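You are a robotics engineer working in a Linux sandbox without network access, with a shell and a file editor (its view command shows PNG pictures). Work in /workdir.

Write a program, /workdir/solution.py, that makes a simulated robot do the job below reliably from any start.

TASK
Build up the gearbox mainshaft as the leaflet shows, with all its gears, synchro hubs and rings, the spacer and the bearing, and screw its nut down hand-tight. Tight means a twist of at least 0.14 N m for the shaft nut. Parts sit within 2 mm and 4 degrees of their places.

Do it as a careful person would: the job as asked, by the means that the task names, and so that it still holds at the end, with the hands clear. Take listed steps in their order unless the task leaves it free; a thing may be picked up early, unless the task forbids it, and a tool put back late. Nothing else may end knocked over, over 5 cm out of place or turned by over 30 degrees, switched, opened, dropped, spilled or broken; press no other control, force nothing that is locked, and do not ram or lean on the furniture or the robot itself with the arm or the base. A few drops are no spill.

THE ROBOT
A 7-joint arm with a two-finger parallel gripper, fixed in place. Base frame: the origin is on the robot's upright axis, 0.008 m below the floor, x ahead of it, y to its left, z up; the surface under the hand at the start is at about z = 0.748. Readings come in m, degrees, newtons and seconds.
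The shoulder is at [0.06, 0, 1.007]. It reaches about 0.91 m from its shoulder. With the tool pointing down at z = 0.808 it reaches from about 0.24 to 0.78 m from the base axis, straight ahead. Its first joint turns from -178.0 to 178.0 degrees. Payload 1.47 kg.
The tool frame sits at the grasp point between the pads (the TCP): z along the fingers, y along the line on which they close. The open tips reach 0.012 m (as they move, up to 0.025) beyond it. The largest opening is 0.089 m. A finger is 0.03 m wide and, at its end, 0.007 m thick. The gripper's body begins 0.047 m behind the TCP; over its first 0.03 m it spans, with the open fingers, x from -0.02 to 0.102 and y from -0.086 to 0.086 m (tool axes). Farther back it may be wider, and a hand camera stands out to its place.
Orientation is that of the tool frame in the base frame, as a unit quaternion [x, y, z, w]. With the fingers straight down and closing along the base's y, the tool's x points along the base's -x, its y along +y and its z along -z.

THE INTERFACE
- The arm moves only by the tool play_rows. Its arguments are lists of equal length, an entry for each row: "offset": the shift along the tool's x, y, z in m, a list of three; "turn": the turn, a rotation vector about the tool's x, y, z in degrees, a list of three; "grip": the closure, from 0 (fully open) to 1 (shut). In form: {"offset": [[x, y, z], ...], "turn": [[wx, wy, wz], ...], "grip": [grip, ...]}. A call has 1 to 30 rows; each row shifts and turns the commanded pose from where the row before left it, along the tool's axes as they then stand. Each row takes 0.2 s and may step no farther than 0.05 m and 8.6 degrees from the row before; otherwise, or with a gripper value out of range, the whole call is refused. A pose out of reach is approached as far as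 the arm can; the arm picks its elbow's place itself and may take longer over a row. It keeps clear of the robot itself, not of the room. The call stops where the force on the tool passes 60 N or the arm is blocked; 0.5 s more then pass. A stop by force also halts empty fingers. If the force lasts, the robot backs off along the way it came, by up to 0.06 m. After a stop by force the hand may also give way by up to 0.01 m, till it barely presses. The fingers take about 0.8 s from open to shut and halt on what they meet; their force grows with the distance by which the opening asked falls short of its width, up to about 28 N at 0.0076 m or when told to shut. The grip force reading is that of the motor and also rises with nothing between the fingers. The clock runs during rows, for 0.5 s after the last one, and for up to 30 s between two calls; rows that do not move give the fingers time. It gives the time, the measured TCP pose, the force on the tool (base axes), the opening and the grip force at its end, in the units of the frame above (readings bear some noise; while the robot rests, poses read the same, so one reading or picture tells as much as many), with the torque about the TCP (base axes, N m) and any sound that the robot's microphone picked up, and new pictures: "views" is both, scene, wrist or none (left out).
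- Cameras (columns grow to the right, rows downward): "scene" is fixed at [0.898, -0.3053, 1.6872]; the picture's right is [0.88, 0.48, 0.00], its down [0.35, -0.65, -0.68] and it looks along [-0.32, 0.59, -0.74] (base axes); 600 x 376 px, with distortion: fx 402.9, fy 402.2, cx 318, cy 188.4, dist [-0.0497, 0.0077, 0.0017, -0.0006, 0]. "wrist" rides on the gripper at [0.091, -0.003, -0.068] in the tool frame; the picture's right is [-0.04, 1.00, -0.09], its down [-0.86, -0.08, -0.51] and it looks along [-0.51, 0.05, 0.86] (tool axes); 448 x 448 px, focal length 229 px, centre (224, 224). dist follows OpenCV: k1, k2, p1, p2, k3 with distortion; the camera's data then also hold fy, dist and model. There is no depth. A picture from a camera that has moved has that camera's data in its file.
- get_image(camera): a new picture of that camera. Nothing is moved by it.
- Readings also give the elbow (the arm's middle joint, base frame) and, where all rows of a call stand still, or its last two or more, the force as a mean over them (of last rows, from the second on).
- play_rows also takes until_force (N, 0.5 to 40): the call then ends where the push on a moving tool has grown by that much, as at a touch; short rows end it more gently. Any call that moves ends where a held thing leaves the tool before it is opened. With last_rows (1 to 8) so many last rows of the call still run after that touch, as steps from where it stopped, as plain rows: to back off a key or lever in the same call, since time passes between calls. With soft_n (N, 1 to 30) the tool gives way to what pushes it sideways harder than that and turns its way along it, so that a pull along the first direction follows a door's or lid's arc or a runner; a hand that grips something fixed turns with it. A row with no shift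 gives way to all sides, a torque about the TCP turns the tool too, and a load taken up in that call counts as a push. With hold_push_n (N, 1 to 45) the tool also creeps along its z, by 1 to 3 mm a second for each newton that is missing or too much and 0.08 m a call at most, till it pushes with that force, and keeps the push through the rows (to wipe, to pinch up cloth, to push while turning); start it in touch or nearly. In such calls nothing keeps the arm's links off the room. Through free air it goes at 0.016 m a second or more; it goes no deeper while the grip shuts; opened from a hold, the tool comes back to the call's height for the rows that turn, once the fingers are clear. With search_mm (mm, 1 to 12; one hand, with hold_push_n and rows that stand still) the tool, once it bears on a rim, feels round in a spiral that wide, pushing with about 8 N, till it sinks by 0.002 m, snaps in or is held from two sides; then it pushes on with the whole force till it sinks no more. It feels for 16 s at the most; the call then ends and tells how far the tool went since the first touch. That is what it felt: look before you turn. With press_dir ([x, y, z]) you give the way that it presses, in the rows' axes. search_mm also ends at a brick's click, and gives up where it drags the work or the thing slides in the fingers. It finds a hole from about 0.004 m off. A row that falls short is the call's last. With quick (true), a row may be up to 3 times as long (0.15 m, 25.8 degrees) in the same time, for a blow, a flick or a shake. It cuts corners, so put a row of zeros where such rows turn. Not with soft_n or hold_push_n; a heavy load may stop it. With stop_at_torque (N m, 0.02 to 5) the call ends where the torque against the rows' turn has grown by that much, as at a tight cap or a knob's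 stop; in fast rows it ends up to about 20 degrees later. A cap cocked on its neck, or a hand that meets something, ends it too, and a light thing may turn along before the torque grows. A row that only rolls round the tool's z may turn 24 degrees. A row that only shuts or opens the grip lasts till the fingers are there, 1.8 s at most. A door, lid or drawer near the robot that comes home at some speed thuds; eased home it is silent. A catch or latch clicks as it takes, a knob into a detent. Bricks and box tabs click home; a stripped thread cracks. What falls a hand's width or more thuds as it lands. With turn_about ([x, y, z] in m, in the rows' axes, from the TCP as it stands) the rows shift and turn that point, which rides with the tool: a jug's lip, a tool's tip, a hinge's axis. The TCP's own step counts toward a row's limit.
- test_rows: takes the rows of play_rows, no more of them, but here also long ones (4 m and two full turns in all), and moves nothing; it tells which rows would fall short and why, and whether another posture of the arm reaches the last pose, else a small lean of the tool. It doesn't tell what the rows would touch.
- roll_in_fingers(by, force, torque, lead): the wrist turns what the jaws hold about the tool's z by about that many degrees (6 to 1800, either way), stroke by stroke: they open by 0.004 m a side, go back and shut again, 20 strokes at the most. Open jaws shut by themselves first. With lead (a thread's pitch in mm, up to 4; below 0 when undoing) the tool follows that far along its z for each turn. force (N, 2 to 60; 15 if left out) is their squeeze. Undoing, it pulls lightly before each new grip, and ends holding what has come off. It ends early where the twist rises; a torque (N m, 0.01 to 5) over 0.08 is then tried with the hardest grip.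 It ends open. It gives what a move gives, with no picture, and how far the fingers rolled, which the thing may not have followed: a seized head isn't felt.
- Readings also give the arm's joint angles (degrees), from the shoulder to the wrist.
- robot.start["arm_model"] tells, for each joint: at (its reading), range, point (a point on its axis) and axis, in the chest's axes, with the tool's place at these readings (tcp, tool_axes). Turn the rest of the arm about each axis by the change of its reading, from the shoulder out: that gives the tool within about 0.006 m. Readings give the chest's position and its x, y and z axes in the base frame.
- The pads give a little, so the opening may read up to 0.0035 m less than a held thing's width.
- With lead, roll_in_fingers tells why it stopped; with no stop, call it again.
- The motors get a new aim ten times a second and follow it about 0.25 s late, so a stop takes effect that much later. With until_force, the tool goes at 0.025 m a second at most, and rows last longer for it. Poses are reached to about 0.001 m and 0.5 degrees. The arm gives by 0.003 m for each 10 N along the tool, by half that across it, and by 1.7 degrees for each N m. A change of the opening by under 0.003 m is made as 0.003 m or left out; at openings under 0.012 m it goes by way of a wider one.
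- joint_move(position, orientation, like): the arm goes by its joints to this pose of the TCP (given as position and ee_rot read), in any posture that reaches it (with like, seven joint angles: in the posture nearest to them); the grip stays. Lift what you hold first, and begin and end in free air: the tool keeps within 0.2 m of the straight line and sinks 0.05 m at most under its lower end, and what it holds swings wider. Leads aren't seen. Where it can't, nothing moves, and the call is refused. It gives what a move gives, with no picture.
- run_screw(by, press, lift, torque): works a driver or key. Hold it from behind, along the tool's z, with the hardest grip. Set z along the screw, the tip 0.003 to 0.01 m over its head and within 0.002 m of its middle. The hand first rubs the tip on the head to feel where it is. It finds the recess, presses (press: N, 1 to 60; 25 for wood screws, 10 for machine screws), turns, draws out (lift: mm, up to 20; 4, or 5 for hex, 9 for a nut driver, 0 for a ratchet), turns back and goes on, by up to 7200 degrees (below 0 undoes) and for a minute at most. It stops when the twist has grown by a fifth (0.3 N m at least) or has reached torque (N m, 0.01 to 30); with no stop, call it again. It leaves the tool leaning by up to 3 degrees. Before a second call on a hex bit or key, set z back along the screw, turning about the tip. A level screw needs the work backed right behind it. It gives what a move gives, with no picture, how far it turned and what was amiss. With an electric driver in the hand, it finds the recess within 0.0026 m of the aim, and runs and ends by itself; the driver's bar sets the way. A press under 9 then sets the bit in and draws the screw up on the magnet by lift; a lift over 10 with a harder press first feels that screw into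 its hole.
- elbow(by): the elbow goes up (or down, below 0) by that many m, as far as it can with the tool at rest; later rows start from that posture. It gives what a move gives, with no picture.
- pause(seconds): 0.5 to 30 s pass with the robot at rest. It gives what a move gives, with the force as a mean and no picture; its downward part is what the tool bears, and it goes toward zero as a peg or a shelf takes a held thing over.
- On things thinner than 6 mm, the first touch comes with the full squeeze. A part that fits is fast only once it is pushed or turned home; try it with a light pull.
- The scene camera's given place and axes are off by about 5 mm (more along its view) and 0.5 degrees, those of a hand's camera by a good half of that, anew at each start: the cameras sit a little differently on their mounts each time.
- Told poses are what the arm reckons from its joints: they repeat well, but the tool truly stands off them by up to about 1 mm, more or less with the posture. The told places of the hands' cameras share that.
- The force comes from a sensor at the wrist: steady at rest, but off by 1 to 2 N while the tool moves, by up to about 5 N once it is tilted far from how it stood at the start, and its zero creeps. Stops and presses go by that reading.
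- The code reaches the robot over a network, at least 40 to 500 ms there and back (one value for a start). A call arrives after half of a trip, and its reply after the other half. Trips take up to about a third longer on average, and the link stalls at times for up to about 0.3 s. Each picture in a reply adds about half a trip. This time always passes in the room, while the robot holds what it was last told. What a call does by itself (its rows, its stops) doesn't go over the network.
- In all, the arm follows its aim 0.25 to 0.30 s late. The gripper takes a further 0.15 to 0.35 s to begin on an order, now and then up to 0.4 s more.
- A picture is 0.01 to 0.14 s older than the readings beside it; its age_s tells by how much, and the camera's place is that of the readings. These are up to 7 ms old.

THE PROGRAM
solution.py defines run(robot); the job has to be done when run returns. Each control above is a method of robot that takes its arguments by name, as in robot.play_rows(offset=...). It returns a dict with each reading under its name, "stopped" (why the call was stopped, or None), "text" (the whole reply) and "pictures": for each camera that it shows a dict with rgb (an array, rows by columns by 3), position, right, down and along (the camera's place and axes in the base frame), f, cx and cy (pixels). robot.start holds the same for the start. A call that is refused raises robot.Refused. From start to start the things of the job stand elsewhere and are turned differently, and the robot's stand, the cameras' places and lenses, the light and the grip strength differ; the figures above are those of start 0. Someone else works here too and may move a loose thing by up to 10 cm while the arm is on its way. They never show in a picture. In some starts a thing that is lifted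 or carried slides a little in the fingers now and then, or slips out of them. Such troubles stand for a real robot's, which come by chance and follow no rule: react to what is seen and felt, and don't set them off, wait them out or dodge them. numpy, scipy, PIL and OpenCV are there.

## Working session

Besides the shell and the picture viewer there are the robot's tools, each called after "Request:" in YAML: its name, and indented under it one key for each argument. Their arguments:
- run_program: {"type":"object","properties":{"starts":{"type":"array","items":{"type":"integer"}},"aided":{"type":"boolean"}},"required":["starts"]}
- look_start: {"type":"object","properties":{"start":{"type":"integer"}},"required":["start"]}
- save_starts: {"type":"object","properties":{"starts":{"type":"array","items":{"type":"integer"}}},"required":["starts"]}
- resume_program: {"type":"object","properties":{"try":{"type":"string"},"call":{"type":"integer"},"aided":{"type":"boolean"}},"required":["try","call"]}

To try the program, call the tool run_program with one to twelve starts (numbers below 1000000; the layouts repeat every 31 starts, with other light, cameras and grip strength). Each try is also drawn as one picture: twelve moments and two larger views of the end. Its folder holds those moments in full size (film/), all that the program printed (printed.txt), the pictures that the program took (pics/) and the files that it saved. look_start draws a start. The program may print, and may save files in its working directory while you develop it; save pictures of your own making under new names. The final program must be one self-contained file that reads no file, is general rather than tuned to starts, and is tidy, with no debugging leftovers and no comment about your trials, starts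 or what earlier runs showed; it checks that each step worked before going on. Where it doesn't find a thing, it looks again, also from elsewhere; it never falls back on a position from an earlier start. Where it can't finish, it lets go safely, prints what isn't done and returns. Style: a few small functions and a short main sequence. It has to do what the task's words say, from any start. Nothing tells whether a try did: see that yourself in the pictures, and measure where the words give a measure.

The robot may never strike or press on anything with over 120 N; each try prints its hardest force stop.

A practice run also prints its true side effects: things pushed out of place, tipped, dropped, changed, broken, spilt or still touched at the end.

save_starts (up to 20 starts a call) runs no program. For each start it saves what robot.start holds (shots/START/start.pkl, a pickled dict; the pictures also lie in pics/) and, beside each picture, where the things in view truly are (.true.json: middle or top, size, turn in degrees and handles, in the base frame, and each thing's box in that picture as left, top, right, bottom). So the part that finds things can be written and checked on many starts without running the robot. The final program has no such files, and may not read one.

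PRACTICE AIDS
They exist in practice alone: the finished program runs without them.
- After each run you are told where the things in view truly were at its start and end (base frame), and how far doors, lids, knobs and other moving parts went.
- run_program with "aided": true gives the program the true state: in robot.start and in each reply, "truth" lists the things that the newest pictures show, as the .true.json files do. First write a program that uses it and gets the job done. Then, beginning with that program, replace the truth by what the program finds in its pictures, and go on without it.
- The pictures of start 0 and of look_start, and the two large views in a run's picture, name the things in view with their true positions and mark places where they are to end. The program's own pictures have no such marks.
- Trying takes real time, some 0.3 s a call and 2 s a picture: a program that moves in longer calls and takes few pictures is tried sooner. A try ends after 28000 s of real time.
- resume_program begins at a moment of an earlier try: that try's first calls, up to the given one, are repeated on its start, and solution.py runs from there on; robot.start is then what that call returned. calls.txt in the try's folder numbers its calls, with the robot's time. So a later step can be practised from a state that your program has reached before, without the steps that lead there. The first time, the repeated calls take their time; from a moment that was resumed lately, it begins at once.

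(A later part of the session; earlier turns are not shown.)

Request:
run_program:
  starts: [1,2,3,4,5,6,8,9,10,11]

```text
start 1: the program ran to its end; ended at 252 s after 119 calls; force stops 0; side effects: none; picture: runs/013_start1/film.png
truly, at the start (base frame, m): red ringed gear middle [0.762, 0.071, 0.757], turned -171.0 degrees; synchro ring middle [0.285, 0.745, 0.749], turned -115.0 degrees; black synchro hub middle [0.243, 0.56, 0.755], turned 45.0 degrees; synchro ring middle [0.022, 0.626, 0.749], turned 9.0 degrees; yellow ringed gear middle [0.367, 0.231, 0.761], turned -37.0 degrees; spacer collar middle [0.346, 0.343, 0.749], turned -108.0 degrees; green ringed gear middle [0.252, 0.412, 0.756], turned 129.0 degrees; synchro ring middle [0.522, 0.175, 0.749], turned -89.0 degrees; silver synchro hub middle [0.396, 0.568, 0.755], turned -48.0 degrees; synchro ring middle [0.658, 0.19, 0.749], turned 134.0 degrees; blue ringed gear middle [0.636, -0.02, 0.756], turned 127.0 degrees; ball bearing middle [0.456, 0.097, 0.751], turned 57.0 degrees; shaft nut middle [0.6, 0.263, 0.751], turned 25.0 degrees
truly, at the end (base frame, m): red ringed gear middle [0.762, 0.071, 0.757], turned -171.0 degrees; synchro ring middle [0.285, 0.745, 0.749], turned -115.0 degrees; black synchro hub middle [0.243, 0.56, 0.755], turned 45.0 degrees; synchro ring middle [0.022, 0.626, 0.749], turned 9.0 degrees; yellow ringed gear middle [0.367, 0.231, 0.761], turned -37.0 degrees; spacer collar middle [0.346, 0.343, 0.749], turned -108.0 degrees; green ringed gear middle [0.252, 0.412, 0.756], turned 129.0 degrees; synchro ring middle [0.522, 0.175, 0.749], turned -89.0 degrees; silver synchro hub middle [0.396, 0.568, 0.755], turned -48.0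 degrees; synchro ring middle [0.658, 0.19, 0.749], turned 134.0 degrees; blue ringed gear middle [0.636, -0.02, 0.756], turned 127.0 degrees; ball bearing middle [0.456, 0.097, 0.751], turned 57.0 degrees; shaft nut middle [0.6, 0.263, 0.751], turned 25.0 degrees
z 0.7446 unit 0.9667 shaft [0.4375 0.3528 0.7446] seen off [ 0.004  -0.0012] r 0.517 15
nothing [0.3761 0.3675 0.7446]
nothing [0.2806 0.393  0.7446]
no look [0.4701 0.8135 0.7446]

start 2: the program ran to its end; ended at 246 s after 119 calls; force stops 0; side effects: none; picture: runs/013_start2/film.png
truly, at the start (base frame, m): red ringed gear middle [0.661, 0.123, 0.752], turned 14.0 degrees; synchro ring middle [0.289, 0.448, 0.744], turned -101.0 degrees; black synchro hub middle [0.146, 0.396, 0.75], turned -126.0 degrees; synchro ring middle [0.73, 0.027, 0.744], turned 106.0 degrees; yellow ringed gear middle [0.568, 0.363, 0.757], turned 19.0 degrees; spacer collar middle [0.185, 0.333, 0.744], turned -73.0 degrees; green ringed gear middle [0.334, 0.166, 0.752], turned 143.0 degrees; synchro ring middle [0.273, 0.263, 0.744], turned -34.0 degrees; silver synchro hub middle [0.413, 0.074, 0.75], turned 45.0 degrees; synchro ring middle [0.007, 0.543, 0.744], turned 75.0 degrees; blue ringed gear middle [0.19, 0.549, 0.752], turned 146.0 degrees; ball bearing middle [0.435, 0.219, 0.746], turned 92.0 degrees; shaft nut middle [0.454, 0.424, 0.746], turned -95.0 degrees
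truly, at the end (base frame, m): red ringed gear middle [0.661, 0.123, 0.752], turned 14.0 degrees; synchro ring middle [0.289, 0.448, 0.744], turned -101.0 degrees; black synchro hub middle [0.146, 0.396, 0.75], turned -126.0 degrees; synchro ring middle [0.73, 0.027, 0.744], turned 106.0 degrees; yellow ringed gear middle [0.568, 0.363, 0.757], turned 19.0 degrees; spacer collar middle [0.185, 0.333, 0.744], turned -73.0 degrees; green ringed gear middle [0.334, 0.166, 0.752], turned 143.0 degrees; synchro ring middle [0.273, 0.263, 0.744], turned -34.0 degrees; silver synchro hub middle [0.413, 0.074, 0.75], turned 45.0 degrees; synchro ring middle [0.007, 0.543, 0.744], turned 75.0 degrees; blue ringed gear middle [0.19, 0.549, 0.752], turned 146.0 degrees; ball bearing middle [0.435, 0.219, 0.746], turned 92.0 degrees; shaft nut middle [0.454, 0.424, 0.746], turned -95.0 degrees
z 0.7389 unit 1.0716 shaft [0.3491 0.3617 0.7389] seen off [0.0024 0.0014] r 0.463 15
nothing [0.3141 0.3077 0.7389]
no look [0.3753 0.8347 0.7389]

start 3: the program ran to its end; ended at 263 s after 118 calls; force stops 0; side effects: none; picture: runs/013_start3/film.png
truly, at the start (base frame, m): red ringed gear middle [0.816, 0.094, 0.753], turned -14.0 degrees; synchro ring middle [0.332, 0.334, 0.745], turned 48.0 degrees; black synchro hub middle [0.47, 0.168, 0.751], turned -6.0 degrees; synchro ring middle [0.804, -0.146, 0.745], turned 66.0 degrees; yellow ringed gear middle [0.656, 0.012, 0.757], turned 111.0 degrees; spacer collar middle [0.42, 0.371, 0.745], turned -145.0 degrees; green ringed gear middle [0.3, 0.535, 0.752], turned 166.0 degrees; synchro ring middle [0.509, 0.012, 0.745], turned -130.0 degrees; silver synchro hub middle [0.417, 0.287, 0.751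], turned -163.0 degrees; synchro ring middle [0.7, -0.102, 0.745], turned -162.0 degrees; blue ringed gear middle [0.232, 0.665, 0.752], turned -93.0 degrees; ball bearing middle [0.419, 0.5, 0.747], turned 51.0 degrees; shaft nut middle [0.554, 0.105, 0.747], turned -122.0 degrees
truly, at the end (base frame, m): synchro ring middle [0.332, 0.334, 0.745], turned 48.0 degrees; black synchro hub middle [0.47, 0.168, 0.751], turned -6.0 degrees; yellow ringed gear middle [0.656, 0.012, 0.757], turned 111.0 degrees; spacer collar middle [0.42, 0.371, 0.745], turned -145.0 degrees; green ringed gear middle [0.3, 0.535, 0.752], turned 166.0 degrees; synchro ring middle [0.509, 0.012, 0.745], turned -130.0 degrees; silver synchro hub middle [0.417, 0.287, 0.751], turned -163.0 degrees; blue ringed gear middle [0.232, 0.665, 0.752], turned -93.0 degrees; leaflet middle [0.583, 0.734, 0.877], turned -40.0 degrees
z 0.7401 unit 1.0211 shaft [0.5459 0.2623 0.7401] seen off [-0.0018  0.0017] r 0.552 14
nothing [ 0.6976 -0.0994  0.7401]
no look [0.4424 0.7395 0.7401]

start 4: the program ran to its end; ended at 258 s after 118 calls; force stops 0; side effects: none; picture: runs/013_start4/film.png
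truly, at the start (base frame, m): red ringed gear middle [0.708, 0.06, 0.755], turned 162.0 degrees; synchro ring middle [0.611, 0.394, 0.748], turned 31.0 degrees; black synchro hub middle [0.381, 0.642, 0.754], turned -111.0 degrees; synchro ring middle [0.563, 0.285, 0.748], turned 41.0 degrees; yellow ringed gear middle [0.334, 0.443, 0.759], turned 28.0 degrees; spacer collar middle [0.834, 0.157, 0.748], turned 98.0 degrees; green ringed gear middle [0.7, 0.235, 0.755], turned 144.0 degrees; synchro ring middle [0.709, 0.43, 0.748], turned -125.0 degrees; silver synchro hub middle [0.202, 0.537, 0.754], turned -35.0 degrees; synchro ring middle [0.206, 0.662, 0.748], turned 82.0 degrees; blue ringed gear middle [0.426, 0.297, 0.755], turned -172.0 degrees; ball bearing middle [0.515, 0.2, 0.75], turned 30.0 degrees; shaft nut middle [0.248, 0.757, 0.75], turned 133.0 degrees
truly, at the end (base frame, m): red ringed gear middle [0.708, 0.06, 0.755], turned 162.0 degrees; synchro ring middle [0.611, 0.394, 0.748], turned 31.0 degrees; black synchro hub middle [0.381, 0.642, 0.754], turned -111.0 degrees; synchro ring middle [0.563, 0.285, 0.748], turned 41.0 degrees; yellow ringed gear middle [0.334, 0.443, 0.759], turned 28.0 degrees; spacer collar middle [0.834, 0.157, 0.748], turned 98.0 degrees; green ringed gear middle [0.7, 0.235, 0.755], turned 144.0 degrees; synchro ring middle [0.709, 0.43, 0.748], turned -125.0 degrees; silver synchro hub middle [0.202, 0.537, 0.754], turned -35.0 degrees; synchro ring middle [0.206, 0.662, 0.748], turned 82.0 degrees; blue ringed gear middle [0.426, 0.297, 0.755], turned -172.0 degrees; ball bearing middle [0.515, 0.2, 0.75], turned 30.0 degrees; shaft nut middle [0.248, 0.757, 0.75], turned 133.0 degrees; leaflet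 middle [0.506, 0.864, 0.873], turned -51.0 degrees
z 0.7450 unit 0.9408 shaft [0.4876 0.4015 0.745 ] seen off [0.0044 0.0011] r 0.587 13

start 5: the program ran to its end; ended at 212 s after 114 calls; force stops 0; side effects: none; picture: runs/013_start5/film.png
truly, at the start (base frame, m): red ringed gear middle [0.467, 0.516, 0.763], turned -4.0 degrees; synchro ring middle [0.591, 0.075, 0.755], turned -102.0 degrees; black synchro hub middle [0.468, 0.17, 0.761], turned 164.0 degrees; synchro ring middle [0.544, 0.419, 0.755], turned -153.0 degrees; yellow ringed gear middle [0.634, 0.181, 0.767], turned -170.0 degrees; spacer collar middle [0.461, 0.347, 0.755], turned -57.0 degrees; green ringed gear middle [0.329, 0.319, 0.762], turned -48.0 degrees; synchro ring middle [0.09, 0.693, 0.755], turned 12.0 degrees; silver synchro hub middle [0.076, 0.56, 0.761], turned 97.0 degrees; synchro ring middle [0.415, 0.239, 0.755], turned -82.0 degrees; blue ringed gear middle [0.533, 0.294, 0.762], turned -122.0 degrees; ball bearing middle [-0.062, 0.64, 0.757], turned 142.0 degrees; shaft nut middle [0.162, 0.484, 0.757], turned 63.0 degrees
truly, at the end (base frame, m): red ringed gear middle [0.467, 0.516, 0.763], turned -4.0 degrees; synchro ring middle [0.591, 0.075, 0.755], turned -102.0 degrees; black synchro hub middle [0.468, 0.17, 0.761], turned 164.0 degrees; synchro ring middle [0.544, 0.419, 0.755], turned -153.0 degrees; yellow ringed gear middle [0.634, 0.181, 0.767], turned -170.0 degrees; spacer collar middle [0.461, 0.347, 0.755], turned -57.0 degrees; green ringed gear middle [0.329, 0.319, 0.762], turned -48.0 degrees; synchro ring middle [0.09, 0.693, 0.755], turned 12.0 degrees; silver synchro hub middle [0.076, 0.56, 0.761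], turned 97.0 degrees; synchro ring middle [0.415, 0.239, 0.755], turned -82.0 degrees; blue ringed gear middle [0.533, 0.294, 0.762], turned -122.0 degrees; ball bearing middle [-0.062, 0.64, 0.757], turned 142.0 degrees; shaft nut middle [0.162, 0.484, 0.757], turned 63.0 degrees
z 0.7497 unit 1.0306 shaft [0.3278 0.4595 0.7497] seen off [ 0.0036 -0.0016] r 0.532 13

start 6: the program ran to its end; ended at 212 s after 114 calls; force stops 0; side effects: none; picture: runs/013_start6/film.png
truly, at the start (base frame, m): red ringed gear middle [0.501, 0.046, 0.747], turned 118.0 degrees; synchro ring middle [0.291, 0.315, 0.739], turned -28.0 degrees; black synchro hub middle [0.583, -0.07, 0.745], turned -173.0 degrees; synchro ring middle [0.151, 0.504, 0.739], turned 107.0 degrees; yellow ringed gear middle [0.558, 0.276, 0.751], turned 162.0 degrees; spacer collar middle [0.432, 0.231, 0.739], turned 48.0 degrees; green ringed gear middle [0.302, 0.626, 0.746], turned 29.0 degrees; synchro ring middle [0.364, 0.18, 0.739], turned 25.0 degrees; silver synchro hub middle [0.633, 0.043, 0.745], turned 127.0 degrees; synchro ring middle [0.49, 0.398, 0.739], turned -30.0 degrees; blue ringed gear middle [0.314, 0.421, 0.746], turned -141.0 degrees; ball bearing middle [0.185, 0.724, 0.741], turned -151.0 degrees; shaft nut middle [0.228, 0.404, 0.741], turned 40.0 degrees
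truly, at the end (base frame, m): red ringed gear middle [0.501, 0.046, 0.747], turned 118.0 degrees; black synchro hub middle [0.645, -0.129, 0.745], turned -174.0 degrees; synchro ring middle [0.151, 0.504, 0.739], turned 107.0 degrees; yellow ringed gear middle [0.558, 0.276, 0.751], turned 162.0 degrees; spacer collar middle [0.432, 0.231, 0.739], turned 48.0 degrees; green ringed gear middle [0.302, 0.626, 0.746], turned 29.0 degrees; synchro ring middle [0.364, 0.18, 0.739], turned 25.0 degrees; silver synchro hub middle [0.633, 0.043, 0.745], turned 127.0 degrees; synchro ring middle [0.49, 0.398, 0.739], turned -30.0 degrees; blue ringed gear middle [0.314, 0.421, 0.746], turned -141.0 degrees; ball bearing middle [0.185, 0.724, 0.741], turned -151.0 degrees; leaflet middle [0.455, 0.725, 0.872], turned -58.0 degrees
z 0.7342 unit 0.9918 shaft [0.4114 0.3516 0.7342] seen off [ 0.0036 -0.0003] r 0.497 13
nothing [ 0.5821 -0.0706  0.7342]

start 8: the program ran to its end; ended at 213 s after 116 calls; force stops 0; side effects: none; picture: runs/013_start8/film.png
truly, at the start (base frame, m): red ringed gear middle [0.768, 0.051, 0.761], turned -166.0 degrees; synchro ring middle [0.302, 0.345, 0.754], turned 20.0 degrees; black synchro hub middle [0.57, 0.158, 0.759], turned -83.0 degrees; synchro ring middle [0.626, 0.245, 0.754], turned -166.0 degrees; yellow ringed gear middle [0.412, 0.202, 0.765], turned -142.0 degrees; spacer collar middle [0.305, 0.443, 0.754], turned 95.0 degrees; green ringed gear middle [0.675, -0.064, 0.761], turned -139.0 degrees; synchro ring middle [0.739, 0.204, 0.754], turned -142.0 degrees; silver synchro hub middle [0.584, 0.319, 0.759], turned 8.0 degrees; synchro ring middle [0.705, 0.131, 0.754], turned 151.0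 degrees; blue ringed gear middle [0.166, 0.591, 0.761], turned -74.0 degrees; ball bearing middle [0.391, 0.383, 0.756], turned -143.0 degrees; shaft nut middle [0.33, 0.561, 0.756], turned 25.0 degrees
truly, at the end (base frame, m): red ringed gear middle [0.768, 0.051, 0.761], turned -166.0 degrees; synchro ring middle [0.302, 0.345, 0.754], turned 20.0 degrees; black synchro hub middle [0.57, 0.158, 0.759], turned -83.0 degrees; synchro ring middle [0.626, 0.245, 0.754], turned -166.0 degrees; yellow ringed gear middle [0.412, 0.202, 0.765], turned -142.0 degrees; spacer collar middle [0.305, 0.443, 0.754], turned 95.0 degrees; green ringed gear middle [0.675, -0.064, 0.761], turned -139.0 degrees; synchro ring middle [0.739, 0.204, 0.754], turned -142.0 degrees; silver synchro hub middle [0.584, 0.319, 0.759], turned 8.0 degrees; synchro ring middle [0.705, 0.131, 0.754], turned 151.0 degrees; blue ringed gear middle [0.166, 0.591, 0.761], turned -74.0 degrees; ball bearing middle [0.391, 0.383, 0.756], turned -143.0 degrees; shaft nut middle [0.33, 0.561, 0.756], turned 25.0 degrees
z 0.7489 unit 0.9308 shaft [0.484  0.3011 0.7489] seen off [ 0.0048 -0.0058] r 0.520 13

start 9: the program ran to its end; ended at 225 s after 119 calls; force stops 0; side effects: none; picture: runs/013_start9/film.png
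truly, at the start (base frame, m): red ringed gear middle [0.642, 0.446, 0.753], turned -63.0 degrees; synchro ring middle [0.394, 0.298, 0.745], turned -126.0 degrees; black synchro hub middle [0.317, 0.678, 0.751], turned 104.0 degrees; synchro ring middle [0.591, 0.354, 0.745], turned 57.0 degrees; yellow ringed gear middle [0.713, 0.192, 0.757], turned 154.0 degrees; spacer collar middle [0.162, 0.63, 0.745], turned 76.0 degrees; green ringed gear middle [0.36, 0.398, 0.753], turned -59.0 degrees; synchro ring middle [0.558, 0.264, 0.745], turned -3.0 degrees; silver synchro hub middle [0.803, 0.298, 0.751], turned 159.0 degrees; synchro ring middle [0.474, 0.311, 0.745], turned -163.0 degrees; blue ringed gear middle [0.516, 0.523, 0.753], turned -61.0 degrees; ball bearing middle [0.668, 0.312, 0.747], turned -127.0 degrees; shaft nut middle [0.168, 0.566, 0.747], turned -87.0 degrees
truly, at the end (base frame, m): red ringed gear middle [0.642, 0.446, 0.753], turned -63.0 degrees; synchro ring middle [0.394, 0.298, 0.745], turned -126.0 degrees; black synchro hub middle [0.317, 0.678, 0.751], turned 104.0 degrees; synchro ring middle [0.591, 0.354, 0.745], turned 57.0 degrees; yellow ringed gear middle [0.713, 0.192, 0.757], turned 154.0 degrees; spacer collar middle [0.162, 0.63, 0.745], turned 76.0 degrees; green ringed gear middle [0.36, 0.398, 0.753], turned -59.0 degrees; synchro ring middle [0.558, 0.264, 0.745], turned -3.0 degrees; silver synchro hub middle [0.803, 0.298, 0.751], turned 159.0 degrees; synchro ring middle [0.474, 0.311, 0.745], turned -163.0 degrees; blue ringed gear middle [0.516, 0.523, 0.753], turned -61.0 degrees; ball bearing middle [0.668, 0.312, 0.747], turned -127.0 degrees; shaft nut middle [0.168, 0.566, 0.747], turned -87.0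 degrees; leaflet middle [0.425, 0.862, 0.879], turned -27.0 degrees
z 0.7398 unit 1.0349 shaft [0.5015 0.4155 0.7398] seen off [0.0035 0.0006] r 0.606 15
nothing [ 0.7266 -0.0612  0.7398]
nothing [ 0.7266 -0.0612  0.7398]
no look [0.293  0.8375 0.7398]

start 10: the program ran to its end; ended at 198 s after 114 calls; force stops 0; side effects: none; picture: runs/013_start10/film.png
truly, at the start (base frame, m): red ringed gear middle [0.549, -0.426, 0.757], turned 96.0 degrees; synchro ring middle [0.315, -0.646, 0.749], turned 148.0 degrees; black synchro hub middle [0.679, -0.33, 0.755], turned 102.0 degrees; synchro ring middle [0.431, -0.365, 0.749], turned 131.0 degrees; yellow ringed gear middle [0.143, -0.587, 0.762], turned -121.0 degrees; spacer collar middle [0.398, -0.278, 0.749], turned 42.0 degrees; green ringed gear middle [0.064, -0.651, 0.757], turned 46.0 degrees; synchro ring middle [0.239, -0.432, 0.749], turned -70.0 degrees; silver synchro hub middle [0.63, -0.235, 0.755], turned -100.0 degrees; synchro ring middle [0.104, -0.495, 0.749], turned 80.0 degrees; blue ringed gear middle [-0.04, -0.734, 0.757], turned -41.0 degrees; ball bearing middle [0.46, -0.468, 0.751], turned 57.0 degrees; shaft nut middle [0.463, -0.312, 0.751], turned 119.0 degrees
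truly, at the end (base frame, m): red ringed gear middle [0.549, -0.426, 0.757], turned 96.0 degrees; synchro ring middle [0.315, -0.646, 0.749], turned 148.0 degrees; black synchro hub middle [0.679, -0.33, 0.755], turned 102.0 degrees; synchro ring middle [0.431, -0.365, 0.749], turned 131.0 degrees; yellow ringed gear middle [0.143, -0.587, 0.762], turned -121.0 degrees; spacer collar middle [0.398, -0.278, 0.749], turned 42.0 degrees; green ringed gear middle [0.064, -0.651, 0.757], turned 46.0 degrees; synchro ring middle [0.239, -0.432, 0.749], turned -70.0 degrees; silver synchro hub middle [0.63, -0.235, 0.755], turned -100.0 degrees; synchro ring middle [0.104, -0.495, 0.749], turned 80.0 degrees; blue ringed gear middle [-0.04, -0.734, 0.757], turned -41.0 degrees; ball bearing middle [0.46, -0.468, 0.751], turned 57.0 degrees; shaft nut middle [0.463, -0.312, 0.751], turned 119.0 degrees; leaflet middle [0.7, -0.606, 0.886], turned -153.0 degrees
z 0.7439 unit 1.0789 shaft [ 0.3068 -0.5388  0.7439] seen off [-0.0027 -0.0015] r 0.593 13

start 11: the program ran to its end; ended at 217 s after 114 calls; force stops 0; side effects: none; picture: runs/013_start11/film.png
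truly, at the start (base frame, m): red ringed gear middle [0.671, 0.273, 0.756], turned -120.0 degrees; synchro ring middle [0.35, 0.41, 0.748], turned -158.0 degrees; black synchro hub middle [0.126, 0.531, 0.754], turned 2.0 degrees; synchro ring middle [0.007, 0.536, 0.748], turned -143.0 degrees; yellow ringed gear middle [0.854, 0.099, 0.761], turned 57.0 degrees; spacer collar middle [0.196, 0.508, 0.748], turned 128.0 degrees; green ringed gear middle [0.332, 0.493, 0.756], turned 46.0 degrees; synchro ring middle [0.491, 0.254, 0.748], turned 35.0 degrees; silver synchro hub middle [0.429, 0.303, 0.754], turned 103.0 degrees; synchro ring middle [0.551, 0.336, 0.748], turned -64.0 degrees; blue ringed gear middle [0.196, 0.661, 0.756], turned -165.0 degrees; ball bearing middle [0.685, 0.123, 0.75], turned 103.0 degrees; shaft nut middle [0.617, 0.368, 0.75], turned 29.0 degrees
truly, at the end (base frame, m): black synchro hub middle [0.127, 0.455, 0.754], turned 2.0 degrees; synchro ring middle [0.007, 0.536, 0.748], turned -143.0 degrees; yellow ringed gear middle [0.854, 0.099, 0.761], turned 57.0 degrees; spacer collar middle [0.196, 0.508, 0.748], turned 128.0 degrees; green ringed gear middle [0.332, 0.493, 0.756], turned 46.0 degrees; synchro ring middle [0.491, 0.254, 0.748], turned 35.0 degrees; silver synchro hub middle [0.429, 0.303, 0.754], turned 103.0 degrees; blue ringed gear middle [0.196, 0.661, 0.756], turned -165.0 degrees; ball bearing middle [0.685, 0.123, 0.75], turned 103.0 degrees
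z 0.7430 unit 1.0504 shaft [0.4711 0.4185 0.743 ] seen off [-0.0013 -0.0024] r 0.587 13
nothing [0.1275 0.5251 0.743 ]
```

```bash
cd /workdir && ls && wc -l src/* dev/* && cat src/a_head.py src/b_arm.py
```

```text
dev
pics
runs
shots
solution.py
src
start0
     52 src/a_head.py
    154 src/b_arm.py
    108 src/c_plan.py
     92 src/d_see.py
    146 src/e_find.py
     24 dev/geo.py
     34 dev/k1.py
     33 dev/lib0.py
     45 dev/lib1.py
     22 dev/m1.py
     34 dev/s1.png
  12996 dev/s2.png
  11732 dev/s3.png
     12 dev/sheet.py
     17 dev/stats.py
      7 dev/stats2.py
     27 dev/t_collect.py
     26 dev/v1.py
     51 dev/v2.py
  25612 total
"""Build up the gearbox mainshaft as its leaflet shows, and tighten the nut.

The hand's camera finds the stand and the parts; the heights and the shaft's axis are felt.
The shaft is longer than the fingers, so a part is held by the fingers' corners with the hand
leaning, and is led down to its seat that way.

A pose is [x, y, z, heading, lean]: the TCP, the direction in which the camera stands out, and
how far the wrist leans to that side (degrees). The jaws always close along a level line.
"""
from collections import namedtuple

import cv2
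import numpy as np
from scipy import ndimage, optimize
from scipy.spatial.transform import Rotation

MM = 0.001
UP = np.array([0.0, 0.0, 1.0])
SHOULDER = np.array([0.06, 0.0, 0.0])
OPEN = 0.089            # the jaws' largest opening
BENCH_GUESS = 0.748     # the bench's height until it has been felt
TRAVEL = 0.36           # height over the bench at which the hand clears the shaft and the boards
CARRY_LEAN = 42.0       # the hand's body passes the shaft, and the camera stays off the bench
LOOK_LEAN = -30.0       # the camera looks straight down
LOOK_HEIGHT = 0.175
TOUCH = 4.0             # N

# The drawing, in mm at nominal size; the shaft's felt height gives the true scale.
SHAFT_HEIGHT = 231.5
# seat: the height of its underside on the shaft. hold, hold_at: the diameter that the jaws take,
# and the height of their corners over its underside.
Part = namedtuple("Part", "name radius height hold hold_at")
RED = Part("red gear", 42, 26, 44, 19)
YELLOW = Part("yellow gear", 37, 34, 74, 12)
GREEN = Part("green gear", 33.5, 25, 67, 2)
BLUE = Part("blue gear", 29.5, 25, 59, 12)
BLACK = Part("black hub", 30, 22, 60, 4)
SILVER = Part("silver hub", 30, 22, 60, 4)
RING = Part("synchro ring", 27.5, 10, 55, 1)
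SPACER = Part("spacer collar", 19, 10, 38, 1)
BEARING = Part("ball bearing", 23.5, 14, 47, 2)
NUT = Part("shaft nut", 15.5, 14, 27, 3)
PARTS = [RED, YELLOW, GREEN, BLUE, BLACK, SILVER, RING, SPACER, BEARING, NUT]
# The leaflet's order, with the height of each part's underside over the bench.
STACK = [(RED, 36), (RING, 55), (BLACK, 62), (RING, 80), (YELLOW, 84), (SPACER, 118), (GREEN, 128),
         (RING, 146), (SILVER, 153), (RING, 171), (BLUE, 175), (BEARING, 200), (NUT, 214)]


class Trouble(Exception):
    """A step did not work."""


# ---------------------------------------------------------------- poses and the arm

def level(heading):
    return np.array([np.cos(np.radians(heading)), np.sin(np.radians(heading)), 0.0])


def bearing(point):
    """The direction from the shoulder to a point."""
    return np.degrees(np.arctan2(point[1] - SHOULDER[1], point[0] - SHOULDER[0]))


def apart(a, b):
    """Distance as seen from above."""
    return np.linalg.norm(np.asarray(a)[..., :2] - np.asarray(b)[..., :2], axis=-1)


def axes(pose):
    """The tool's axes, as columns."""
    out, lean = level(pose[3]), np.radians(pose[4])
    return np.column_stack([np.cos(lean) * out - np.sin(lean) * UP, level(pose[3] - 90),
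                            -np.sin(lean) * out - np.cos(lean) * UP])


def shifted(pose, by):
    return pose + np.r_[by, 0, 0]


def tip_length(width):
    """How far the fingers reach beyond the TCP at an opening."""
    return np.interp(width, [0, 0.027, 0.049, 0.067, 0.08, OPEN], [24.4, 25.1, 22.7, 19.6, 15.7, 12.4]) * MM


def corners_at(point, heading, lean, width):
    """The pose that has the fingers' lowest corners on either side of a point."""
    pose = np.r_[point, heading, lean]
    return shifted(pose, -axes(pose) @ [0.015 * np.sign(lean), 0, tip_length(width)])


def between(poses, step, turn):
    """Evenly spaced poses along a route, without its first."""
    out = []
    for a, b in zip(poses, poses[1:]):
        count = max(1, np.linalg.norm((b - a)[:3]) / step, np.linalg.norm((b - a)[3:]) / turn)
        out += list(np.linspace(a, b, int(np.ceil(count)) + 1)[1:])
    return out


class Arm:
    """The robot, with the pose and the opening that it was last told."""

    def __init__(self, robot):
        self.robot, self.width = robot, OPEN
        self.model = {key: np.array(value, float) for key, value in robot.start["arm_model"].items()}
        self.chest = np.array(robot.start["chest position"])
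        self.pose = np.zeros(5)
        self.adopt(robot.start)
        self.camera = self.rot.T @ (robot.start["pictures"]["wrist"]["position"] - self.position)

    def read(self, reply):
        self.reply, self.position = reply, np.array(reply["position"])
        self.joints, self.opening = np.array(reply["joint angles"], float), reply["gripper_width"]

    def adopt(self, reply):
        """Go on from the measured pose, after a move that ended somewhere of its own."""
        self.read(reply)
        self.rot = Rotation.from_quat(reply["ee_rot"]).as_matrix()
        heading = np.degrees(np.arctan2(self.rot[0, 1], -self.rot[1, 1]))
        heading = self.pose[3] + (heading - self.pose[3] + 180) % 360 - 180
        self.pose = np.r_[self.position, heading, np.degrees(np.arctan2(-self.rot[2, 0], -self.rot[2, 2]))]

    def swing(self, pose, joints):
        """Go to a pose by the joints, high over the bench."""
        reply = self.robot.joint_move(position=pose[:3].tolist(), like=list(map(float, joints)),
                                      orientation=Rotation.from_matrix(axes(pose)).as_quat().tolist())
        self.pose, self.rot = pose, axes(pose)
        self.read(reply)
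        if reply["stopped"]:
            self.adopt(reply)
            raise Trouble(reply["stopped"])

    def play(self, poses, **options):
        """Pass through poses, a row for each. Gives why it stopped, or None."""
        for first in range(0, len(poses), 30):
            rows = [self.pose] + poses[first:first + 30]
            rots = [self.rot] + [axes(pose) for pose in rows[1:]]
            self.read(self.robot.play_rows(
                offset=[(rot.T @ (b - a)[:3]).tolist() for rot, a, b in zip(rots, rows, rows[1:])],
                turn=[Rotation.from_matrix(a.T @ b).as_rotvec(degrees=True).tolist() for a, b in zip(rots, rots[1:])],
                grip=[float(1 - self.width / OPEN)] * (len(rows) - 1), **options))
            self.pose, self.rot = rows[-1], rots[-1]
            if self.reply["stopped"]:
                return self.reply["stopped"]
            if np.linalg.norm(self.position - self.pose[:3]) > 0.008:
                return "the arm fell short of its aim"
        return None

    def move(self, *route, step=0.04, turn=7.5):
        why = self.play(between([self.pose, *route], step, turn))
        if why:
            self.adopt(self.reply)
            raise Trouble(why)

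    def settle(self, pose):
        """Go to a pose in free air, and correct what the arm misses it by."""
        self.move(pose, step=0.02)
        for _ in range(2):
            if np.linalg.norm(self.position - pose[:3]) > 0.5 * MM:
                self.pose = np.r_[self.position, pose[3:]]
                self.move(pose)

    def feel(self, by, force=TOUCH, step=0.003):
        """Shift in a straight line until something is touched. Gives whether something was."""
        start, way = self.pose, by / np.linalg.norm(by)
        why = self.play(between([start, shifted(start, by)], step, 1), until_force=force)
        if why:
            self.pose = shifted(start, way * (way @ (self.position - start[:3])))
        return why is not None

    def jaws(self, width):
        self.width = min(width, OPEN)
        self.play([self.pose] * 2)

    def corner_height(self):
        return self.position[2] - corners_at(np.zeros(3), *self.pose[3:], self.opening)[2]

    def picture(self):
        return self.robot.get_image(camera="wrist")["pictures"]["wrist"]

    def links(self, joints):
        """The TCP, the tool's axes, and a point on each joint's axis with its direction."""
        model = self.model
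        turns = Rotation.from_rotvec(model["axis"] * (joints - model["at"])[:, None], degrees=True).as_matrix()
        rot, origin, points, directions = np.eye(3), self.chest, [], []
        for turn, point, axis in zip(turns, model["point"], model["axis"]):
            points.append(origin + rot @ point)
            directions.append(rot @ axis)
            origin, rot = origin + rot @ (point - turn @ point), rot @ turn
        return origin + rot @ model["tcp"], rot @ model["tool_axes"].T, np.array(points), np.array(directions)

    def solve(self, joints, pose, ease=np.ones(7)):
        """The joint angles near these that give a pose, or None. ease weights each joint's share."""
        goal = axes(pose)
        for _ in range(25):
            tcp, rot, points, directions = self.links(joints)
            miss = np.r_[pose[:3] - tcp, Rotation.from_matrix(goal @ rot.T).as_rotvec()]
            if np.abs(miss).max() < 1e-3:
                low, high = self.model["range"].T
                return joints if np.all((low + 4 < joints) & (joints < high - 4)) and 29 < joints[3] < 155 else None
            jacobian = np.vstack([np.cross(directions, tcp - points).T, directions.T]) * ease
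            change = ease * np.degrees(jacobian.T @ np.linalg.solve(jacobian @ jacobian.T + 1e-4 * np.eye(6), miss))
            joints = joints + change * min(1, 20 / np.abs(change).max())
        return None
```

```bash
cd /workdir && cat src/c_plan.py src/d_see.py
```

```text
# ---------------------------------------------------------------- keeping clear of things

Thing = namedtuple("Thing", "place part turn")
Approach = namedtuple("Approach", "route first_joints last_joints room")


class Bench:
    """What is known of the bench."""

    def __init__(self):
        self.z = BENCH_GUESS
        self.unit = 1.1 * MM              # true length of a mm of the drawing; generous until felt
        self.shaft = None                 # the foot of the shaft's axis
        self.things = []                  # loose things; part is None where it isn't known
        self.fence = np.empty((0, 3))     # the mat's far border, where the boards stand
        self.free = np.empty((0, 3))      # places well inside the mat
        self.squint = 0j                  # the camera's error in a close look, at heading 0

    def on_shaft(self, height):
        return np.r_[self.shaft[:2], self.z + height * self.unit]

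    def forget(self, place):
        self.things = [thing for thing in self.things if apart(thing.place, place) > 0.025]

    def obstacles(self, but=None):
        """Upright cylinders (x, y, radius, top), without the thing at a place."""
        sized = [(self.shaft, 14, SHAFT_HEIGHT), (self.shaft, 43, self.built), (self.shaft, 62, 12)]
        sized += [(thing.place, *((thing.part.radius, thing.part.height) if thing.part else (40, 34)))
                  for thing in self.things if but is None or apart(thing.place, but) > 0.025]
        sized += [(place, 0, 300) for place in self.fence]
        return np.array([[*place[:2], radius * self.unit, self.z + top * self.unit] for place, radius, top in sized])

    built = 36                            # the height of the stack on the shaft


def spheres(arm, joints, pose, width):
    """Middles and radii of balls that cover the hand, its camera and the forearm."""
    tip, half = tip_length(width), width / 2
    side = [(x, half + 0.004, tip - back, 0.005) for x in (-0.011, 0, 0.011) for back in (0.004, 0.014, 0.026)]
    side += [(0, half + 0.012, tip - 0.05, 0.02), (0, 0.6 * half + 0.034, -0.065, 0.026), (0, 0.022, -0.068, 0.024)]
    hand = np.array(side + [(x, -y, z, r) for x, y, z, r in side]
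                    + [(0, 0, -back, 0.06) for back in (0.11, 0.16, 0.21, 0.25)]
                    + [(*(arm.camera + share * np.array([-0.05, 0, -0.07])), 0.018) for share in (0.1, 0.4, 0.7)])
    points, directions = arm.links(joints)[2:]
    forearm = points[5] - np.outer([0, 0.06, 0.12, 0.18, 0.24, 0.3], directions[4])
    return np.vstack([pose[:3] + hand[:, :3] @ axes(pose).T, forearm]), np.r_[hand[:, 3], [0.075] * len(forearm)]


def rehearse(arm, joints, route, width, obstacles):
    """The joint angles at a route's end and the least room on the way, or (None, -1)."""
    room = 1.0
    for pose in [route[0]] + between(route, 0.025, 8):
        before, joints = joints, arm.solve(joints, pose)
        if joints is None or np.abs(joints - before).max() > 25:
            return None, -1
        middles, radii = spheres(arm, joints, pose, width)
        beside = np.maximum(apart(middles[:, None], obstacles) - obstacles[:, 2], 0)
        over = np.maximum(middles[:, 2:] - obstacles[:, 3], 0)
        room = min(room, (np.hypot(beside, over) - radii[:, None]).min())
        if room < 0:
            return None, -1
    return joints, room


def plan_approach(arm, bench, pose, width, but=None):
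    """A clear way down to a pose from travelling height, or None."""
    outward = bearing(pose)
    aside = pose[3] - outward
    joints = np.array([outward, 30, 0, 100, -pose[4] * np.sin(np.radians(aside)), 55, -aside])
    joints = arm.solve(joints, pose, ease=np.array([1, 1, 0.2, 1, 1, 1, 1]))
    if joints is None:
        return None
    for inward in (0, 0.08, 0.18):
        high = shifted(pose, (bench.z + TRAVEL - pose[2]) * UP - inward * level(outward))
        route = [high, shifted(pose, 0.05 * UP), pose]
        first_joints, room = rehearse(arm, joints, route[::-1], width, bench.obstacles(but))
        if room > 0:
            return Approach(route, first_joints, joints, room)
    return None


def comfort(approach):
    """How good an approach is: roomy, with the elbow half bent and the wrist not straight."""
    joints = approach.last_joints
    return (min(approach.room, 0.012) / 0.004 - ((joints[3] - 95) / 60) ** 2 - (joints[6] / 175) ** 2
            - max(0, 1 - abs(joints[5]) / 30))


def rise(arm, bench):
    """Take the hand straight up, and to travelling height as far out as the arm reaches."""
    start = arm.pose
    if start[2] > bench.z + TRAVEL - 0.02:
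        return
    for inward in (0, 0.08, 0.18):
        high = shifted(start, (bench.z + TRAVEL - start[2]) * UP - inward * level(bearing(start)))
        if arm.solve(arm.joints, high) is not None:
            break
    arm.move(shifted(start, min(0.05, high[2] - start[2]) * UP), high)


def come_down(arm, bench, approach, width):
    """Bring the hand to just over an approach's end."""
    rise(arm, bench)
    arm.swing(approach.route[0], approach.first_joints)
    arm.width = min(width, OPEN)
    arm.move(approach.route[1])


# ---------------------------------------------------------------- pictures

def tones(picture):
    """Greenness, blueness and lightness of each pixel, as logarithms, so that light cancels out."""
    r, g, b = np.log(cv2.GaussianBlur(picture["rgb"].astype(np.float32), (0, 0), 0.7) + 5).transpose(2, 0, 1)
    return np.dstack([g - (r + b) / 2, b - r, (r + g + b) / 3])


def sample(picture, image, points):
    """What an image of a picture's size holds at an array of points in the room."""
    local = (points - picture["position"]) @ np.array([picture["right"], picture["down"], picture["along"]]).T
    pixels = picture["f"] * local[..., :2] / np.maximum(local[..., 2:], 1e-3) + [picture["cx"], picture["cy"]]
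    return cv2.remap(image, (pixels - 0.5).astype(np.float32), None, cv2.INTER_LINEAR)


def grid(middle, half, cell):
    """A level square of points."""
    steps = np.arange(-round(half / cell), round(half / cell) + 1) * cell
    x, y = np.meshgrid(steps, steps)
    return middle + np.dstack([x, y, 0 * x])


CELL = 2 * MM
TopView = namedtuple("TopView", "points tones seen mat")


def top_view(picture, middle, half):
    """A picture as a map of the bench, its colours taken against those of the green mat."""
    points = grid(middle, half, CELL)
    view = sample(picture, tones(picture), points)
    seen = sample(picture, np.ones(picture["rgb"].shape[:2], np.float32), points) > 0.99
    seen = ndimage.binary_erosion(seen & (apart(points, picture["position"]) < 0.42), iterations=4)
    smooth = cv2.GaussianBlur(view, (0, 0), 1.5)
    colours = smooth[seen]
    green = np.median(colours[colours[:, 0] >= np.percentile(colours[:, 0], 80)], axis=0)
    mat = seen & (smooth[..., 0] > 0.8 * green[0] - 0.04) & (np.abs(smooth[..., 1] - green[1]) < 0.25)
    return TopView(points, view - green, seen, mat)


def ring_mean(mask, inner, outer):
    radius = apart(grid(0, outer, CELL), [0, 0])
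    ring = (inner <= radius) & (radius <= outer)
    return cv2.filter2D(mask.astype(np.float32), -1, ring / ring.sum(), borderType=cv2.BORDER_CONSTANT)


def find_plate(view):
    """The likeliest middle of the stand's blue plate: how sure it is (0 to 1), and where."""
    blue = view.seen & (cv2.GaussianBlur(view.tones[..., 1], (0, 0), 1.5) > 0.2)
    score = ring_mean(blue, 0.03, 0.06) * ring_mean(view.mat, 0.09, 0.12)
    middle = view.points.reshape(-1, 3)[score.argmax()]
    pieces, _ = ndimage.label(ndimage.binary_opening(blue, iterations=3))
    plate = np.isin(pieces, pieces[(apart(view.points, middle) < 0.05) & (pieces > 0)])
    if not plate.any():
        return 0.0, middle
    return score.max(), np.r_[cv2.minAreaRect(view.points[plate][:, :2].astype(np.float32))[0], middle[2]]


def find_round_things(view):
    """Middles of the things on the mat whose edges run in circles."""
    slope = (cv2.Sobel(view.tones, -1, 1, 0) + 1j * cv2.Sobel(view.tones, -1, 0, 1)) / 8
    edges = view.seen * (slope ** 2).sum(2) / ((np.abs(slope) ** 2).sum(2) + 0.05 ** 2)
    spoke = grid(0, 0.045, CELL) @ [1, 1j, 0] + 1e-9
    score = 0
    for inner, outer in ((7, 19), (12, 24), (18, 32), (26, 44)):
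        weight = ((inner * MM < np.abs(spoke)) & (np.abs(spoke) < outer * MM)) / np.abs(spoke)
        kernel = weight / weight.sum() * (spoke / np.abs(spoke)) ** 2
        score = np.maximum(score, cv2.filter2D(edges.real, -1, kernel.real) + cv2.filter2D(edges.imag, -1, kernel.imag))
    peaks = (score == ndimage.maximum_filter(score, 21)) & (score > 0.42) & (ring_mean(view.mat, 0.045, 0.06) > 0.3)
    return list(view.points[peaks])


def unroll(picture, image, middle, radii):
    """An image along circles round a point: radii by angles by channels."""
    angles = np.linspace(0, 2 * np.pi, 180, endpoint=False)
    spokes = np.column_stack([np.cos(angles), np.sin(angles), 0 * angles])
    return sample(picture, image, middle + radii[:, None, None] * spokes)


def centre(picture, guess):
    """The point near a guess round which the circles in a picture are sharpest."""
    image, radii = tones(picture), np.arange(6, 34, 0.5) * MM

    def blur(shift):
        slope = np.diff(unroll(picture, image, guess + np.r_[shift, 0] * MM, radii), axis=0)
        return -(slope.mean(1) ** 2).sum()

    start = min(grid(0, 3, 1)[..., :2].reshape(-1, 2), key=blur)
    corners = start + np.array([[0, 0], [0.5, 0], [0, 0.5]])
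    best = optimize.minimize(blur, start, method="Nelder-Mead", options={"initial_simplex": corners, "xatol": 0.02})
    return guess + np.r_[best.x, 0] * MM
```

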